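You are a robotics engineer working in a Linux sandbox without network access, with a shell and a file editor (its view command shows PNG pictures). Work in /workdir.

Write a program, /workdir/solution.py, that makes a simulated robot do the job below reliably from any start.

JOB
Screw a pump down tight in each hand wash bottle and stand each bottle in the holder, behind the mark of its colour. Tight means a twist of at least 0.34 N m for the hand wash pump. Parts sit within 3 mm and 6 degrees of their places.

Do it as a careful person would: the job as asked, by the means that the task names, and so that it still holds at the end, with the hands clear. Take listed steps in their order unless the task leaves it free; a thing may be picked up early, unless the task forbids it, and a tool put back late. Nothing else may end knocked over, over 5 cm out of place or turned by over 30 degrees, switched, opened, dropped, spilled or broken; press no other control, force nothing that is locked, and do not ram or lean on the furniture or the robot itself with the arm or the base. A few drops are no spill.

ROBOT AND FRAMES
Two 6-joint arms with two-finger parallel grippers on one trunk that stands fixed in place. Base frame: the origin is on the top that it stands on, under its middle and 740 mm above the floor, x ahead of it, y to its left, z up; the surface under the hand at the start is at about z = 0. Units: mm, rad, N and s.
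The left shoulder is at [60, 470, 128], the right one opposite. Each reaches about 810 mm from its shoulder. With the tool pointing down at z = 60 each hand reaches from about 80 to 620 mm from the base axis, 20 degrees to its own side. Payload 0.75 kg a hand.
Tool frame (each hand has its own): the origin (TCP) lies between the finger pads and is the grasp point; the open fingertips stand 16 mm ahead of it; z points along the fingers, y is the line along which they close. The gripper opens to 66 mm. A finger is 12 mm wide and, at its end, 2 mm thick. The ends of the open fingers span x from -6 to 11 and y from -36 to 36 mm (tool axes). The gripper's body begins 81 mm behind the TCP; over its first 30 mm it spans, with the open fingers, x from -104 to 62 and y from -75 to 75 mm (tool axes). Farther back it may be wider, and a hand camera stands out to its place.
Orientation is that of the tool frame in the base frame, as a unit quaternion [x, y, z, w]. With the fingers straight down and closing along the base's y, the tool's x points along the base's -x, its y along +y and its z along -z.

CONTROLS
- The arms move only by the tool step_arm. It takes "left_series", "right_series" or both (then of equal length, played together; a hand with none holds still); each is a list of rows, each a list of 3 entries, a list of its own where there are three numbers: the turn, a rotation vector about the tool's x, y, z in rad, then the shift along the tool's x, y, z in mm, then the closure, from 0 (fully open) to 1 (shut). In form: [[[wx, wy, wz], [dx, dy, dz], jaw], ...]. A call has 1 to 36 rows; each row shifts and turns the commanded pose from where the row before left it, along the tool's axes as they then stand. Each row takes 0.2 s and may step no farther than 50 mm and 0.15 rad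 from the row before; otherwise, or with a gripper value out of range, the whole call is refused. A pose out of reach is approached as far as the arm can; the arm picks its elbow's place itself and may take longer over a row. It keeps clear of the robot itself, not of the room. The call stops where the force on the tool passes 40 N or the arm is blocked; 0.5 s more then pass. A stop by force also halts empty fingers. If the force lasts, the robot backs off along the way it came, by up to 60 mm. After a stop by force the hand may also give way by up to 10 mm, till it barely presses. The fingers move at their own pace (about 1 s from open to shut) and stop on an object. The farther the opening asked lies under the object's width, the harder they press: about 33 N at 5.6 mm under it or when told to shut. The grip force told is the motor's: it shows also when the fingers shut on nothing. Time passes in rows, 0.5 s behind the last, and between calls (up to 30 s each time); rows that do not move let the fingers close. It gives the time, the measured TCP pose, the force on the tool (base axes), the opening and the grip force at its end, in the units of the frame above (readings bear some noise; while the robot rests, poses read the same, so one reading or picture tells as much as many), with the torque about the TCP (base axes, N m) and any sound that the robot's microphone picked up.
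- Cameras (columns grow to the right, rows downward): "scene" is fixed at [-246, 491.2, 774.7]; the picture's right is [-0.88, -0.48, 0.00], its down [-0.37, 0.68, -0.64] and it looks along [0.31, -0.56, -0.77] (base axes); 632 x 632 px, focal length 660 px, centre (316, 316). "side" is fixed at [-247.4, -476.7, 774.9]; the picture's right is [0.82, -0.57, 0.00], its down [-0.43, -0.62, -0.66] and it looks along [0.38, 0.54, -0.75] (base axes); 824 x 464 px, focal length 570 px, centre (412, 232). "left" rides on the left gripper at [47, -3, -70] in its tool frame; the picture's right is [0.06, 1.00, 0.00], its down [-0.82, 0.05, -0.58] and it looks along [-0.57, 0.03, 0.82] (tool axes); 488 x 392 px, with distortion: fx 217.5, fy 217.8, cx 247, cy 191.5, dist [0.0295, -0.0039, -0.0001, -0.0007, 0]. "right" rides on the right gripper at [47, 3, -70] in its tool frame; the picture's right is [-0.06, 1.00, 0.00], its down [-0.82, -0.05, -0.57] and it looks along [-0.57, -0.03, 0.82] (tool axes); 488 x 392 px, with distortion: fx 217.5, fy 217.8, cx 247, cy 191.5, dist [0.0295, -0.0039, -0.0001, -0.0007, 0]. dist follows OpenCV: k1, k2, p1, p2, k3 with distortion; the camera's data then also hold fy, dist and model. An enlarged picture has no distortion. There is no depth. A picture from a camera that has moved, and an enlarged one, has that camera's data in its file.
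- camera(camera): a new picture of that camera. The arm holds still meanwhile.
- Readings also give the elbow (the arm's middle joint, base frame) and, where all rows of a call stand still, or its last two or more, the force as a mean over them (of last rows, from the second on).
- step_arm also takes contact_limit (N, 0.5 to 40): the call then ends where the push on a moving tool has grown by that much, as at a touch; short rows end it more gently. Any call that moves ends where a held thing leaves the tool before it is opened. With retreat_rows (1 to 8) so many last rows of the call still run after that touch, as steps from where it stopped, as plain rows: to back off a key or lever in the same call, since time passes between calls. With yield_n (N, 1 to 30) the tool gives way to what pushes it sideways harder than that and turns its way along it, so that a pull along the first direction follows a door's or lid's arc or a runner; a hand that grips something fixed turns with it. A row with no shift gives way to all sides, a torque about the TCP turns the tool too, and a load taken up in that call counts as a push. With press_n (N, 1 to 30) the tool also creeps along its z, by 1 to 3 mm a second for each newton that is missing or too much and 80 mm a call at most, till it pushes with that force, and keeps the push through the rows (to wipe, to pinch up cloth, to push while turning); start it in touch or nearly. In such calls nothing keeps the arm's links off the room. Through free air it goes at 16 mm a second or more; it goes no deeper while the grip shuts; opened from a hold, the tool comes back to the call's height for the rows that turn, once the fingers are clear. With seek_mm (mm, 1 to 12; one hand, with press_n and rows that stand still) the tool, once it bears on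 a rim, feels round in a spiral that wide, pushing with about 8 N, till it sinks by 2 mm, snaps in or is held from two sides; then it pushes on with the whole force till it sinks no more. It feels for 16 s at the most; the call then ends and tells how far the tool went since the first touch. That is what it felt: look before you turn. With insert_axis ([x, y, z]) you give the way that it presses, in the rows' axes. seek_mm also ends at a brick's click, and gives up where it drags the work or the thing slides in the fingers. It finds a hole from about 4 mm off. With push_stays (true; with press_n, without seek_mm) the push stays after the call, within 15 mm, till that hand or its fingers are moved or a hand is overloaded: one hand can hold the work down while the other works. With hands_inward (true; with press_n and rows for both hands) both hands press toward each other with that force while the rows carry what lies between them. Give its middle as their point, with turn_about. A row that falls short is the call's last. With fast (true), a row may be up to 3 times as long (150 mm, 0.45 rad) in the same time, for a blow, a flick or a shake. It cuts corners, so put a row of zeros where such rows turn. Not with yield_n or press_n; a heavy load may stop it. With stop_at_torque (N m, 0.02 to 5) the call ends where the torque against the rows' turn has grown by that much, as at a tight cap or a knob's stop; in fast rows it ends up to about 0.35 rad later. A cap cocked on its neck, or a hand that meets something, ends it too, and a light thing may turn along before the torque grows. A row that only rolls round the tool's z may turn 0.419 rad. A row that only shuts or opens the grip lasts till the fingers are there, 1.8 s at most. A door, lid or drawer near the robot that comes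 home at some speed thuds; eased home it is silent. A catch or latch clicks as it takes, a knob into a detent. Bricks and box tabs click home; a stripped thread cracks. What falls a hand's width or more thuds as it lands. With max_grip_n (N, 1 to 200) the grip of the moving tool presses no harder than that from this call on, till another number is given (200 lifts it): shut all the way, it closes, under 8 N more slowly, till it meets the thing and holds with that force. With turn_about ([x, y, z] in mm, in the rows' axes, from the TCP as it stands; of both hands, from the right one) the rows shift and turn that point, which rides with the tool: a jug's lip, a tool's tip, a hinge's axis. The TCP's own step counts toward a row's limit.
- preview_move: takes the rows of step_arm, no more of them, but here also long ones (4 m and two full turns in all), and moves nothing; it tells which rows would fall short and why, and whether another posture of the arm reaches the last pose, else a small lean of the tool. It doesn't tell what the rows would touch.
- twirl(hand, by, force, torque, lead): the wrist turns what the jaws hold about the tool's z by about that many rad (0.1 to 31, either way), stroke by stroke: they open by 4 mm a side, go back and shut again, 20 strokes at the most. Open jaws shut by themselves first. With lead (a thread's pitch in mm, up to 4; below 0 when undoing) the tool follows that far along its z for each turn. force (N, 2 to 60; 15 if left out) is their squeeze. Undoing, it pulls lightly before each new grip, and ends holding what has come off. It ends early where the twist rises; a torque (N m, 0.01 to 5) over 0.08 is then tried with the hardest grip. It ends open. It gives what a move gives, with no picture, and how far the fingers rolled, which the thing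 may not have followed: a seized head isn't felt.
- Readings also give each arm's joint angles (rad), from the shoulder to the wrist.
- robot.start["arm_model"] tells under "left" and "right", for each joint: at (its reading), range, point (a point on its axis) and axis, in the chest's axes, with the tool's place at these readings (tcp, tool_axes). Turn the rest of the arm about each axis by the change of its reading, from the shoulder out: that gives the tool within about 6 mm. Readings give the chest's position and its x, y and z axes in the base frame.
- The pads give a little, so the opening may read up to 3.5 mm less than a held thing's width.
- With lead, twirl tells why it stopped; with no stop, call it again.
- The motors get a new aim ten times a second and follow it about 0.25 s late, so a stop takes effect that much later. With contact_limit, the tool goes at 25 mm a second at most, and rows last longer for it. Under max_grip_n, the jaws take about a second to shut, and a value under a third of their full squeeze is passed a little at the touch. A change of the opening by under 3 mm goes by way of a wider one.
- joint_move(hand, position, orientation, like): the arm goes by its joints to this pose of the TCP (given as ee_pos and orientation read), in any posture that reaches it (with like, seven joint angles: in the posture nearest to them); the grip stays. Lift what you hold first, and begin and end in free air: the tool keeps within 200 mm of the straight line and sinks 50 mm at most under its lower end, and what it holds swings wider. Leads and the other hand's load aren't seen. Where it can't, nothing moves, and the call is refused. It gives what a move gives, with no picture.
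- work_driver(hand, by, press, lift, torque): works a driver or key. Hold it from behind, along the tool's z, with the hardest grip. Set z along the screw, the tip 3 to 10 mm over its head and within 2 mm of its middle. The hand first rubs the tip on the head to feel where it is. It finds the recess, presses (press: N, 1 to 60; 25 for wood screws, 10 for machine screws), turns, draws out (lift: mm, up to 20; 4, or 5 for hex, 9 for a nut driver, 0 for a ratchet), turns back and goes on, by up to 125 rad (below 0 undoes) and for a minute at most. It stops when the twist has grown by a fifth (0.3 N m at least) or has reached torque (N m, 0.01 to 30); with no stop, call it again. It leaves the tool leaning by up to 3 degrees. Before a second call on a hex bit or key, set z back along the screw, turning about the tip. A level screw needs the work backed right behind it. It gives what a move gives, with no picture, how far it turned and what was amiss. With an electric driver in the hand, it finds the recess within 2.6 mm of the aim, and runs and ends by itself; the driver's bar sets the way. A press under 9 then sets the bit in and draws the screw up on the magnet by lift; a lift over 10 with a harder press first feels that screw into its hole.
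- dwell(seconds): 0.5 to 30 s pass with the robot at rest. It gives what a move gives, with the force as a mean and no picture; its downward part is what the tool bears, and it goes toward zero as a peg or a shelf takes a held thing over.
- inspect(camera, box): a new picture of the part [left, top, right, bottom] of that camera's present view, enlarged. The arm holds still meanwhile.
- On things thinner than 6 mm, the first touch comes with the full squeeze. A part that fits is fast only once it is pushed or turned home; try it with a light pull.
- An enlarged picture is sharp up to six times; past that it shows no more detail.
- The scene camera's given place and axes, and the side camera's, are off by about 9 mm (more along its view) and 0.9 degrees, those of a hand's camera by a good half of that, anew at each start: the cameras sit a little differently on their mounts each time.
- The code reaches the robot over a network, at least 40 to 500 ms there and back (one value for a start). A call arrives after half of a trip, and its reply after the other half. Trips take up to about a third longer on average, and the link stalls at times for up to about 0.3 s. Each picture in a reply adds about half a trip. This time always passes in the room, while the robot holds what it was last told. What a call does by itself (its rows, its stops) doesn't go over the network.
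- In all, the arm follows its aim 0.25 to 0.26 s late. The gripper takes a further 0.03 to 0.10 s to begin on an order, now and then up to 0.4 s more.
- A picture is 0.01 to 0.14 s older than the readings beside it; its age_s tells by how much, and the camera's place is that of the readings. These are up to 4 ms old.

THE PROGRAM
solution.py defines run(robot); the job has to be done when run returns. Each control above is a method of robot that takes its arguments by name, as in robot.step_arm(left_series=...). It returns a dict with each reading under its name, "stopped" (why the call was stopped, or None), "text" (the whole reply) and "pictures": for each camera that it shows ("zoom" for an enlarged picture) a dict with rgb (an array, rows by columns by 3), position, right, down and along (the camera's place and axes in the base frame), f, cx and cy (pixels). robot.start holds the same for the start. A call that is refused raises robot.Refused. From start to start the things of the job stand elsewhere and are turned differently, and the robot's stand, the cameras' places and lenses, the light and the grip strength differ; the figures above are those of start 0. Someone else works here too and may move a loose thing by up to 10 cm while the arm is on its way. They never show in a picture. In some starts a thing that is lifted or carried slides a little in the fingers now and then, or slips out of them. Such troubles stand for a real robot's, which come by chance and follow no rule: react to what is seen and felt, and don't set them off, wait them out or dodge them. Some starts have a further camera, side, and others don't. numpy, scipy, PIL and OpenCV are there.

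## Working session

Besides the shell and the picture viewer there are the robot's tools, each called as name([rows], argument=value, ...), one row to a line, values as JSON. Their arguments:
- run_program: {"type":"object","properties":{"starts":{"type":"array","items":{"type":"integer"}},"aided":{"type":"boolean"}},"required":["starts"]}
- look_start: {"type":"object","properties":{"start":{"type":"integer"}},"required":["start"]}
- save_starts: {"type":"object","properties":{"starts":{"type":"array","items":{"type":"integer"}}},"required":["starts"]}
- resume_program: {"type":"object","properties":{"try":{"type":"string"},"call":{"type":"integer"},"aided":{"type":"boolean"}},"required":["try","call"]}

Start 0 reads:
time_s: 0.0
left_ee_pos: [345.1, 74.7, 244.7]
left_orientation: [0.003, 1.0, 0.009, -0.007]
left_contact_force: [-0.5, -1.0, -0.1]
left_torque: [0.02, 0.02, 0.0]
left_grip_width: 65.9
left_grip_force: 0.0
left_joint angles: [0.946, 0.541, 0.0, 0.726, 0.002, 1.897, 0.939]
left_elbow: [178.3, 306.6, 354.2]
right_ee_pos: [321.4, -145.6, 249.2]
right_orientation: [-0.003, 1.0, -0.008, -0.006]
right_contact_force: [-0.7, 0.4, 0.1]
right_torque: [-0.02, 0.04, 0.02]
right_grip_width: 66.0
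right_grip_force: 0.0
right_joint angles: [0.892, 0.22, 0.0, 1.211, 0.0, 1.73, 0.887]
right_elbow: [139.3, -372.9, 408.9]
chest position: [-0.1, 0.1, 127.6]
chest axes: [[1.0, -0.0002, 0.0], [0.0002, 1.0, 0.0], [0.0, 0.0, 1.0]]
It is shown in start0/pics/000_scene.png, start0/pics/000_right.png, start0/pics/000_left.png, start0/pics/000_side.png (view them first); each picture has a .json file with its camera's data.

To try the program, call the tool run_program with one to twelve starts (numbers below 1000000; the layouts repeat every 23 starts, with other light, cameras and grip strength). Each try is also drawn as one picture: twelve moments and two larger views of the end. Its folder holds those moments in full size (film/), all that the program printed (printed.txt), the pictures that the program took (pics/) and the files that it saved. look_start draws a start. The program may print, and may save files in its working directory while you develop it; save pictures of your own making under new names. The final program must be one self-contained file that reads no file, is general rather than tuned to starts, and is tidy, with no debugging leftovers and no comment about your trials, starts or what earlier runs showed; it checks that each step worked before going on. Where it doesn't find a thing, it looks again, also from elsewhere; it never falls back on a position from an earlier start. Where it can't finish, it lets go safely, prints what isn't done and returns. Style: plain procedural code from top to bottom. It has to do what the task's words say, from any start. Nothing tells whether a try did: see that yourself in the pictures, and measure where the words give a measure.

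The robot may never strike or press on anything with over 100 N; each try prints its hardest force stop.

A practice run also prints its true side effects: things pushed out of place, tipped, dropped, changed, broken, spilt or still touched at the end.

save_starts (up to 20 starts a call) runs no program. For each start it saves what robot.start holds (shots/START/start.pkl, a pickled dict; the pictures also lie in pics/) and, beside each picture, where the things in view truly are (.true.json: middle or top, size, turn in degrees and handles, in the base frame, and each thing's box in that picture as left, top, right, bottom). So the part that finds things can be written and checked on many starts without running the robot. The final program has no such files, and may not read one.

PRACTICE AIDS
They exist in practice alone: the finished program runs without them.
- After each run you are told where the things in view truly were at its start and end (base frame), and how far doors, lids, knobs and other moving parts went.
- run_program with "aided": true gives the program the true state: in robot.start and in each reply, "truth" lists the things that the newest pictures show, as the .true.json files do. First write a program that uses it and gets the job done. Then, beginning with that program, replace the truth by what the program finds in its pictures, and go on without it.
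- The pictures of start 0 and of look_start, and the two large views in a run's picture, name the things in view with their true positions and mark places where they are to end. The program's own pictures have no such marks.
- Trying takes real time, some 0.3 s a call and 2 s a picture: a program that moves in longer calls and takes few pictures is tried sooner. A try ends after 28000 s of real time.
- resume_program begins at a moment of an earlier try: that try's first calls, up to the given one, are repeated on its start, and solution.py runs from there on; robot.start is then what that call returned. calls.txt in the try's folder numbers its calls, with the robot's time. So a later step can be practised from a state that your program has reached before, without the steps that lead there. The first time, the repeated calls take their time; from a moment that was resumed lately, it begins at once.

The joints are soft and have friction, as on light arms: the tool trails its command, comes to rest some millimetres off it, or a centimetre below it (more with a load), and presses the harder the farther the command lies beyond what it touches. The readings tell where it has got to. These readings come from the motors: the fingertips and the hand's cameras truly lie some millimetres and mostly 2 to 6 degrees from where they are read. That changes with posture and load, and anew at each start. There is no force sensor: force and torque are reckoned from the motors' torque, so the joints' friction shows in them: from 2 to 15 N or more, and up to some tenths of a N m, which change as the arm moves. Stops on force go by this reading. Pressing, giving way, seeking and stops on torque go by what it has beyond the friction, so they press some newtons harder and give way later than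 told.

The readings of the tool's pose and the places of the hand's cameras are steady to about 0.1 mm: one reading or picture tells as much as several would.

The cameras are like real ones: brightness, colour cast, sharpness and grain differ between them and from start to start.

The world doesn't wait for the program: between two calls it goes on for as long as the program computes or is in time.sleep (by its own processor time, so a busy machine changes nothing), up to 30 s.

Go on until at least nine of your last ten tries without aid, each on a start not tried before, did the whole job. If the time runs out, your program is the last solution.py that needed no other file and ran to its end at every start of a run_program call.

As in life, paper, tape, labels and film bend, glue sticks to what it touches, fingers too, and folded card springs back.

```bash
cd /workdir; ls -laR . | head -50; cat start0/pics/*.json; nproc; free -g; python3 -V; pip list 2>/dev/null
```

```text
.:
total 16
drwxr-xr-x  4 agent agent 4096 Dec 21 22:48 .
drwxr-xr-x 22 root  root  4096 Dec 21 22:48 ..
drwxr-xr-x  2 agent agent 4096 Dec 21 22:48 pics
drwxr-xr-x  3 agent agent 4096 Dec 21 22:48 start0

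./pics:
total 8
drwxr-xr-x 2 agent agent 4096 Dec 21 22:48 .
drwxr-xr-x 4 agent agent 4096 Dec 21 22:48 ..

./start0:
total 12
drwxr-xr-x 3 agent agent 4096 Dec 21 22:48 .
drwxr-xr-x 4 agent agent 4096 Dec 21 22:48 ..
drwxr-xr-x 2 agent agent 4096 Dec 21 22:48 pics

./start0/pics:
total 1428
drwxr-xr-x 2 agent agent   4096 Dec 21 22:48 .
drwxr-xr-x 3 agent agent   4096 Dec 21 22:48 ..
-rw-r--r-- 1 agent agent    272 Jan  1  1970 000_left.json
-rw-r--r-- 1 agent agent 214187 Jan  1  1970 000_left.png
-rw-r--r-- 1 agent agent    276 Jan  1  1970 000_right.json
-rw-r--r-- 1 agent agent 244497 Jan  1  1970 000_right.png
-rw-r--r-- 1 agent agent    197 Jan  1  1970 000_scene.json
-rw-r--r-- 1 agent agent 485265 Jan  1  1970 000_scene.png
-rw-r--r-- 1 agent agent    196 Jan  1  1970 000_side.json
-rw-r--r-- 1 agent agent 484313 Jan  1  1970 000_side.png
{"position": [298.9, 70.4, 316.0], "right": [-0.0546, 0.9984, 0.019], "down": [0.8252, 0.0344, 0.5639], "along": [0.5623, 0.0464, -0.8257], "f": 217.5, "cx": 247.0, "cy": 191.5, "fy": 217.8, "dist": [0.0295, -0.0039, -0.0001, -0.0007, 0], "model": "radial", "age_s": 0.03}{"position": [275.2, -142.2, 320.3], "right": [0.0533, 0.9984, -0.0157], "down": [0.8247, -0.0351, 0.5644], "along": [0.563, -0.043, -0.8253], "f": 217.5, "cx": 247.0, "cy": 191.5, "fy": 217.8, "dist": [0.0295, -0.0039, -0.0001, -0.0007, 0], "model": "radial", "age_s": 0.039}{"position": [-246.0, 491.2, 774.7], "right": [-0.8762, -0.4819, 0.0], "down": [-0.3714, 0.6752, -0.6373], "along": [0.3071, -0.5584, -0.7706], "f": 660.5, "cx": 316.0, "cy": 316.0, "age_s": 0.088}{"position": [-247.4, -476.7, 774.9], "right": [0.8207, -0.5714, 0.0], "down": [-0.4296, -0.6171, -0.6593], "along": [0.3767, 0.541, -0.7519], "f": 570.2, "cx": 412.0, "cy": 232.0, "age_s": 0.111}2
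               total        used        free      shared  buff/cache   available
Mem:               3           0           3           0           0           3
Swap:              0           0           0
Python 3.13.15
```

View /workdir/start0/pics/000_scene.png

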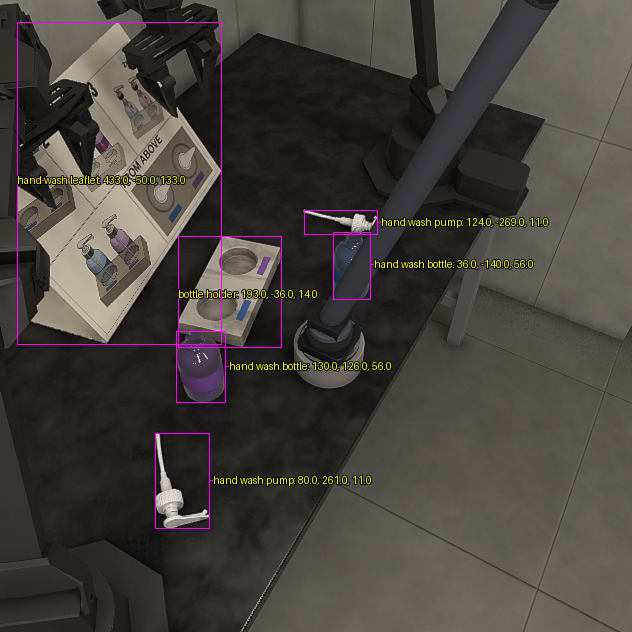

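View /workdir/start0/pics/000_side.png

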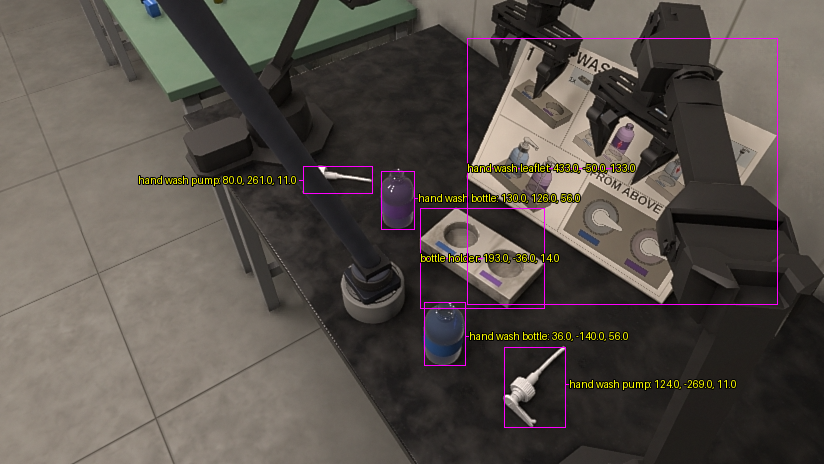

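View /workdir/start0/pics/000_left.png

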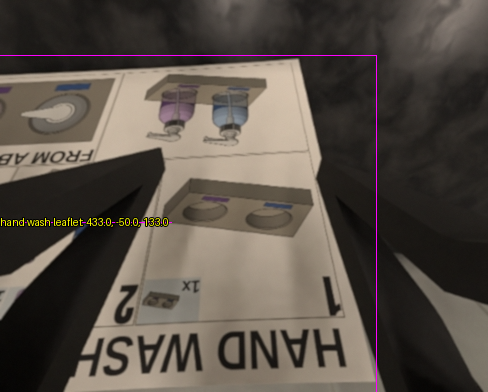

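View /workdir/start0/pics/000_right.png

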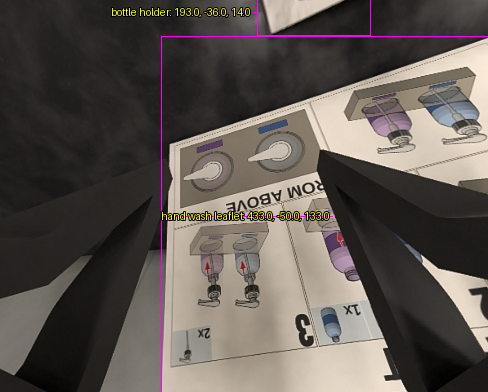

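save_starts(starts=[0,1,2,3,4,5,6,7,8,9,10,11,12,13,14,15,16,17,18,19])

```text
shots/0: start.pkl, pics/000_scene.true.json, pics/000_right.true.json, pics/000_left.true.json, pics/000_side.true.json
shots/1: start.pkl, pics/000_scene.true.json, pics/000_right.true.json, pics/000_left.true.json, pics/000_side.true.json
shots/2: start.pkl, pics/000_scene.true.json, pics/000_right.true.json, pics/000_left.true.json, pics/000_side.true.json
shots/3: start.pkl, pics/000_scene.true.json, pics/000_right.true.json, pics/000_left.true.json, pics/000_side.true.json
shots/4: start.pkl, pics/000_scene.true.json, pics/000_right.true.json, pics/000_left.true.json, pics/000_side.true.json
shots/5: start.pkl, pics/000_scene.true.json, pics/000_right.true.json, pics/000_left.true.json, pics/000_side.true.json
shots/6: start.pkl, pics/000_scene.true.json, pics/000_right.true.json, pics/000_left.true.json, pics/000_side.true.json
shots/7: start.pkl, pics/000_scene.true.json, pics/000_right.true.json, pics/000_left.true.json, pics/000_side.true.json
shots/8: start.pkl, pics/000_scene.true.json, pics/000_right.true.json, pics/000_left.true.json, pics/000_side.true.json
shots/9: start.pkl, pics/000_scene.true.json, pics/000_right.true.json, pics/000_left.true.json, pics/000_side.true.json
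shots/10: start.pkl, pics/000_scene.true.json, pics/000_right.true.json, pics/000_left.true.json, pics/000_side.true.json
shots/11: start.pkl, pics/000_scene.true.json, pics/000_right.true.json, pics/000_left.true.json, pics/000_side.true.json
shots/12: start.pkl, pics/000_scene.true.json, pics/000_right.true.json, pics/000_left.true.json, pics/000_side.true.json
shots/13: start.pkl, pics/000_scene.true.json, pics/000_right.true.json, pics/000_left.true.json, pics/000_side.true.json
shots/14: start.pkl, pics/000_scene.true.json, pics/000_right.true.json, pics/000_left.true.json, pics/000_side.true.json
shots/15: start.pkl, pics/000_scene.true.json, pics/000_right.true.json, pics/000_left.true.json, pics/000_side.true.json
shots/16: start.pkl, pics/000_scene.true.json, pics/000_right.true.json, pics/000_left.true.json, pics/000_side.true.json
shots/17: start.pkl, pics/000_scene.true.json, pics/000_right.true.json, pics/000_left.true.json, pics/000_side.true.json
shots/18: start.pkl, pics/000_scene.true.json, pics/000_right.true.json, pics/000_left.true.json, pics/000_side.true.json
shots/19: start.pkl, pics/000_scene.true.json, pics/000_right.true.json, pics/000_left.true.json, pics/000_side.true.json
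```

look_start(start=1)

```text
time_s: 0.0
left_ee_pos: [344.9, 237.0, 246.7]
left_orientation: [0.002, 1.0, 0.006, -0.009]
left_contact_force: [0.3, -0.9, -0.5]
left_torque: [0.01, 0.0, 0.0]
left_grip_width: 65.9
left_grip_force: 0.0
left_joint angles: [0.684, 0.044, 0.0, 1.456, 0.002, 1.663, 0.681]
left_elbow: [116.1, 424.3, 423.8]
right_ee_pos: [283.4, -48.2, 261.7]
right_orientation: [-0.004, 1.0, -0.01, -0.005]
right_contact_force: [0.7, -0.6, 0.3]
right_torque: [0.04, 0.0, 0.03]
right_grip_width: 66.0
right_grip_force: 0.1
right_joint angles: [1.084, 0.513, 0.0, 0.712, 0.002, 1.937, 1.073]
right_elbow: [151.0, -294.3, 360.4]
chest position: [0.1, -0.1, 127.9]
chest axes: [[1.0, -0.0002, 0.0], [0.0002, 1.0, 0.0], [0.0, 0.0, 1.0]]
pictures: runs/002_start1/pics/000_scene.png, runs/002_start1/pics/000_right.png, runs/002_start1/pics/000_left.png, runs/002_start1/pics/000_side.png
```

```bash
cd /workdir; ls -R shots/0; cat shots/0/pics/*.true.json; echo; python3 -c "
import pickle
s=pickle.load(open('shots/0/start.pkl','rb'))
for k,v in s.items():
    if k=='pictures':
        for c,p in v.items(): print(c,{a:(b if a!='rgb' else b.shape) for a,b in p.items()})
    else: print(k,':',v)
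"; python3 -c "
import numpy, scipy, cv2, PIL
print(numpy.__version__, scipy.__version__, cv2.__version__, PIL.__version__)"; python3 -c "import matplotlib" ; python3 -c "import mujoco"
```

```text
shots/0:
pics
start.pkl

shots/0/pics:
000_left.json
000_left.png
000_left.true.json
000_right.json
000_right.png
000_right.true.json
000_scene.json
000_scene.png
000_scene.true.json
000_side.json
000_side.png
000_side.true.json
{"time_s": 0.0, "things": [{"name": "bottle holder", "centre": [193.0, -36.0, 14.0], "size": [190.0, 100.0, 28.0], "yaw": -76.0, "tilt": 0, "foot_top_z": [0.0, 28.0]}, {"name": "hand wash bottle", "centre": [36.0, -140.0, 56.0], "size": [58.0, 58.0, 112.0], "yaw": -24.0, "tilt": 0, "foot_top_z": [0.0, 112.0]}, {"name": "hand wash bottle", "centre": [130.0, 126.0, 56.0], "size": [58.0, 58.0, 112.0], "yaw": -89.0, "tilt": 0, "foot_top_z": [0.0, 112.0]}, {"name": "hand wash pump", "centre": [80.0, 261.0, 11.0], "size": [59.0, 32.0, 128.0], "yaw": -131.0, "tilt": 90, "foot_top_z": [-14.0, 36.0]}, {"name": "hand wash pump", "centre": [124.0, -269.0, 11.0], "size": [59.0, 32.0, 128.0], "yaw": -79.0, "tilt": 90, "foot_top_z": [-14.0, 36.0]}, {"name": "hand wash leaflet", "centre": [433.0, -50.0, 133.0], "size": [420.0, 193.0, 265.0], "yaw": -79.0, "tilt": 0, "foot_top_z": [0.0, 265.0], "box": [-11, 55, 376, 395]}]}{"time_s": 0.0, "things": [{"name": "bottle holder", "centre": [193.0, -36.0, 14.0], "size": [190.0, 100.0, 28.0], "yaw": -76.0, "tilt": 0, "foot_top_z": [0.0, 28.0], "box": [257, -12, 370, 35]}, {"name": "hand wash bottle", "centre": [36.0, -140.0, 56.0], "size": [58.0, 58.0, 112.0], "yaw": -24.0, "tilt": 0, "foot_top_z": [0.0, 112.0]}, {"name": "hand wash bottle", "centre": [130.0, 126.0, 56.0], "size": [58.0, 58.0, 112.0], "yaw": -89.0, "tilt":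 0, "foot_top_z": [0.0, 112.0]}, {"name": "hand wash pump", "centre": [80.0, 261.0, 11.0], "size": [59.0, 32.0, 128.0], "yaw": -131.0, "tilt": 90, "foot_top_z": [-14.0, 36.0]}, {"name": "hand wash pump", "centre": [124.0, -269.0, 11.0], "size": [59.0, 32.0, 128.0], "yaw": -79.0, "tilt": 90, "foot_top_z": [-14.0, 36.0]}, {"name": "hand wash leaflet", "centre": [433.0, -50.0, 133.0], "size": [420.0, 193.0, 265.0], "yaw": -79.0, "tilt": 0, "foot_top_z": [0.0, 265.0], "box": [161, 36, 504, 398]}]}{"time_s": 0.0, "things": [{"name": "bottle holder", "centre": [193.0, -36.0, 14.0], "size": [190.0, 100.0, 28.0], "yaw": -76.0, "tilt": 0, "foot_top_z": [0.0, 28.0], "box": [178, 236, 281, 347]}, {"name": "hand wash bottle", "centre": [36.0, -140.0, 56.0], "size": [58.0, 58.0, 112.0], "yaw": -24.0, "tilt": 0, "foot_top_z": [0.0, 112.0], "box": [333, 232, 370, 299]}, {"name": "hand wash bottle", "centre": [130.0, 126.0, 56.0], "size": [58.0, 58.0, 112.0], "yaw": -89.0, "tilt": 0, "foot_top_z": [0.0, 112.0], "box": [176, 331, 225, 402]}, {"name": "hand wash pump", "centre": [80.0, 261.0, 11.0], "size": [59.0, 32.0, 128.0], "yaw": -131.0, "tilt": 90, "foot_top_z": [-14.0, 36.0], "box": [155, 433, 209, 528]}, {"name": "hand wash pump", "centre": [124.0, -269.0, 11.0], "size": [59.0, 32.0, 128.0], "yaw": -79.0, "tilt": 90, "foot_top_z": [-14.0, 36.0], "box": [304, 210, 377, 234]}, {"name": "hand wash leaflet", "centre": [433.0, -50.0, 133.0], "size": [420.0, 193.0, 265.0], "yaw": -79.0, "tilt": 0, "foot_top_z": [0.0, 265.0], "box": [17, 22, 221, 344]}]}{"time_s": 0.0, "things": [{"name": "bottle holder", "centre": [193.0, -36.0, 14.0], "size": [190.0, 100.0, 28.0], "yaw": -76.0, "tilt": 0, "foot_top_z": [0.0, 28.0], "box": [420, 208, 544, 308]}, {"name": "hand wash bottle", "centre": [36.0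, -140.0, 56.0], "size": [58.0, 58.0, 112.0], "yaw": -24.0, "tilt": 0, "foot_top_z": [0.0, 112.0], "box": [424, 302, 465, 365]}, {"name": "hand wash bottle", "centre": [130.0, 126.0, 56.0], "size": [58.0, 58.0, 112.0], "yaw": -89.0, "tilt": 0, "foot_top_z": [0.0, 112.0], "box": [381, 171, 414, 229]}, {"name": "hand wash pump", "centre": [80.0, 261.0, 11.0], "size": [59.0, 32.0, 128.0], "yaw": -131.0, "tilt": 90, "foot_top_z": [-14.0, 36.0], "box": [303, 166, 372, 193]}, {"name": "hand wash pump", "centre": [124.0, -269.0, 11.0], "size": [59.0, 32.0, 128.0], "yaw": -79.0, "tilt": 90, "foot_top_z": [-14.0, 36.0], "box": [504, 347, 565, 427]}, {"name": "hand wash leaflet", "centre": [433.0, -50.0, 133.0], "size": [420.0, 193.0, 265.0], "yaw": -79.0, "tilt": 0, "foot_top_z": [0.0, 265.0], "box": [467, 38, 777, 304]}]}
stopped : None
text : time_s: 0.0
left_ee_pos: [345.1, 74.7, 244.7]
left_orientation: [0.003, 1.0, 0.009, -0.007]
left_contact_force: [-0.5, -1.0, -0.1]
left_torque: [0.02, 0.02, 0.0]
left_grip_width: 65.9
left_grip_force: 0.0
left_joint angles: [0.946, 0.541, 0.0, 0.726, 0.002, 1.897, 0.939]
left_elbow: [178.3, 306.6, 354.2]
right_ee_pos: [321.4, -145.6, 249.2]
right_orientation: [-0.003, 1.0, -0.008, -0.006]
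right_contact_force: [-0.7, 0.4, 0.1]
right_torque: [-0.02, 0.04, 0.02]
right_grip_width: 66.0
right_grip_force: 0.0
right_joint angles: [0.892, 0.22, 0.0, 1.211, 0.0, 1.73, 0.887]
right_elbow: [139.3, -372.9, 408.9]
chest position: [-0.1, 0.1, 127.6]
chest axes: [[1.0, -0.0002, 0.0], [0.0002, 1.0, 0.0], [0.0, 0.0, 1.0]]
time_s : 0.0
left_ee_pos : [345.1, 74.7, 244.7]
left_orientation : [0.003, 1.0, 0.009, -0.007]
left_contact_force : [-0.5, -1.0, -0.1]
left_torque : [0.02, 0.02, 0.0]
left_grip_width : 65.9
left_grip_force : 0.0
left_joint angles : [0.946, 0.541, 0.0, 0.726, 0.002, 1.897, 0.939]
left_elbow : [178.3, 306.6, 354.2]
right_ee_pos : [321.4, -145.6, 249.2]
right_orientation : [-0.003, 1.0, -0.008, -0.006]
right_contact_force : [-0.7, 0.4, 0.1]
right_torque : [-0.02, 0.04, 0.02]
right_grip_width : 66.0
right_grip_force : 0.0
right_joint angles : [0.892, 0.22, 0.0, 1.211, 0.0, 1.73, 0.887]
right_elbow : [139.3, -372.9, 408.9]
chest position : [-0.1, 0.1, 127.6]
chest axes : [[1.0, -0.0002, 0.0], [0.0002, 1.0, 0.0], [0.0, 0.0, 1.0]]
scene {'position': array([-246. ,  491.2,  774.7]), 'right': array([-0.8762, -0.4819,  0.    ]), 'down': array([-0.3714,  0.6752, -0.6373]), 'along': array([ 0.3071, -0.5584, -0.7706]), 'f': 660.5, 'cx': 316.0, 'cy': 316.0, 'age_s': 0.088, 'rgb': (632, 632, 3)}
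right {'position': array([ 275.2, -142.2,  320.3]), 'right': array([ 0.0533,  0.9984, -0.0157]), 'down': array([ 0.8247, -0.0351,  0.5644]), 'along': array([ 0.563 , -0.043 , -0.8253]), 'f': 217.5, 'cx': 247.0, 'cy': 191.5, 'fy': 217.8, 'dist': array([ 0.0295, -0.0039, -0.0001, -0.0007,  0.    ]), 'model': 'radial', 'age_s': 0.039, 'rgb': (392, 488, 3)}
left {'position': array([298.9,  70.4, 316. ]), 'right': array([-0.0546,  0.9984,  0.019 ]), 'down': array([0.8252, 0.0344, 0.5639]), 'along': array([ 0.5623,  0.0464, -0.8257]), 'f': 217.5, 'cx': 247.0, 'cy': 191.5, 'fy': 217.8, 'dist': array([ 0.0295, -0.0039, -0.0001, -0.0007,  0.    ]), 'model': 'radial', 'age_s': 0.03, 'rgb': (392, 488, 3)}
side {'position': array([-247.4, -476.7,  774.9]), 'right': array([ 0.8207, -0.5714,  0.    ]), 'down': array([-0.4296, -0.6171, -0.6593]), 'along': array([ 0.3767,  0.541 , -0.7519]), 'f': 570.2, 'cx': 412.0, 'cy': 232.0, 'age_s': 0.111, 'rgb': (464, 824, 3)}
arm_model : {'left': {'at': [0.94544, 0.54158, 0.0, 0.72536, 0.00122, 1.8977, 0.93986], 'range': [[-3.05433, 3.05433], [-1.81514, 1.22173], [0.0, 0.0], [0.03491, 3.10669], [-3.05433, 3.05433], [-1.8326, 2.19911], [-3.05433, 3.05433]], 'point': [[60.0, 470.0, -48.0], [60.0, 470.0, 0.0], [60.0, 470.0, 0.0], [180.4, 303.2, 226.4], [292.1, 148.5, 286.2], [347.9, 71.1, 316.2], [346.4, 73.0, 211.4]], 'axis': [[0.0, 0.0, -1.0], [0.8108, 0.5853, 0.0], [0.0, 0.0, 0.0], [0.8108, 0.5853, 0.0], [-0.5585, 0.7737, -0.2992], [0.811, 0.585, -0.0012], [0.0145, -0.018, 0.9997]], 'slides': [False, False, False, False, False, False, False], 'tcp': [345.1, 74.7, 116.5], 'tool_axes': [[-0.9999, 0.0052, 0.0138], [0.0054, 0.9998, 0.0179], [-0.0137, 0.018, -0.9997]]}, 'right': {'at': [0.89256, 0.22044, 0.0, 1.21196, 0.0007, 1.7298, 0.88593], 'range':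 [[-3.05433, 3.05433], [-1.81514, 1.22173], [0.0, 0.0], [0.03491, 3.10669], [-3.05433, 3.05433], [-1.8326, 2.19911], [-3.05433, 3.05433]], 'point': [[60.0, -470.0, -48.0], [60.0, -470.0, 0.0], [60.0, -470.0, 0.0], [137.6, -373.7, 279.8], [261.9, -219.4, 307.3], [324.0, -142.3, 321.1], [322.6, -143.9, 216.4]], 'axis': [[0.0, 0.0, 1.0], [-0.7787, 0.6274, 0.0], [0.0, 0.0, 0.0], [-0.7787, 0.6274, 0.0], [0.6214, 0.7713, 0.1379], [-0.7788, 0.6273, 0.0007], [-0.0136, -0.0157, -0.9998]], 'slides': [False, False, False, False, False, False, False], 'tcp': [321.4, -145.4, 121.4], 'tool_axes': [[-0.9999, -0.006, 0.0129], [-0.0062, 0.9999, -0.0156], [-0.0128, -0.0156, -0.9998]]}}
2.3.5 1.16.1 4.12.0 12.3.0Traceback (most recent call last):
  File "<string>", line 1, in <module>
    import matplotlib
ModuleNotFoundError: No module named 'matplotlib'
```

save_starts(starts=[20,21,22,23,24,25,26,27,28,29,30,31,32,33,34,35,36,37,38,39])

```text
shots/20: start.pkl, pics/000_scene.true.json, pics/000_right.true.json, pics/000_left.true.json, pics/000_side.true.json
shots/21: start.pkl, pics/000_scene.true.json, pics/000_right.true.json, pics/000_left.true.json, pics/000_side.true.json
shots/22: start.pkl, pics/000_scene.true.json, pics/000_right.true.json, pics/000_left.true.json, pics/000_side.true.json
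shots/23: start.pkl, pics/000_scene.true.json, pics/000_right.true.json, pics/000_left.true.json, pics/000_side.true.json
shots/24: start.pkl, pics/000_scene.true.json, pics/000_right.true.json, pics/000_left.true.json, pics/000_side.true.json
shots/25: start.pkl, pics/000_scene.true.json, pics/000_right.true.json, pics/000_left.true.json, pics/000_side.true.json
shots/26: start.pkl, pics/000_scene.true.json, pics/000_right.true.json, pics/000_left.true.json, pics/000_side.true.json
shots/27: start.pkl, pics/000_scene.true.json, pics/000_right.true.json, pics/000_left.true.json, pics/000_side.true.json
shots/28: start.pkl, pics/000_scene.true.json, pics/000_right.true.json, pics/000_left.true.json, pics/000_side.true.json
shots/29: start.pkl, pics/000_scene.true.json, pics/000_right.true.json, pics/000_left.true.json, pics/000_side.true.json
shots/30: start.pkl, pics/000_scene.true.json, pics/000_right.true.json, pics/000_left.true.json, pics/000_side.true.json
shots/31: start.pkl, pics/000_scene.true.json, pics/000_right.true.json, pics/000_left.true.json, pics/000_side.true.json
shots/32: start.pkl, pics/000_scene.true.json, pics/000_right.true.json, pics/000_left.true.json, pics/000_side.true.json
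shots/33: start.pkl, pics/000_scene.true.json, pics/000_right.true.json, pics/000_left.true.json, pics/000_side.true.json
shots/34: start.pkl, pics/000_scene.true.json, pics/000_right.true.json, pics/000_left.true.json, pics/000_side.true.json
shots/35: start.pkl, pics/000_scene.true.json, pics/000_right.true.json, pics/000_left.true.json, pics/000_side.true.json
shots/36: start.pkl, pics/000_scene.true.json, pics/000_right.true.json, pics/000_left.true.json, pics/000_side.true.json
shots/37: start.pkl, pics/000_scene.true.json, pics/000_right.true.json, pics/000_left.true.json, pics/000_side.true.json
shots/38: start.pkl, pics/000_scene.true.json, pics/000_right.true.json, pics/000_left.true.json, pics/000_side.true.json
shots/39: start.pkl, pics/000_scene.true.json, pics/000_right.true.json, pics/000_left.true.json, pics/000_side.true.json
```

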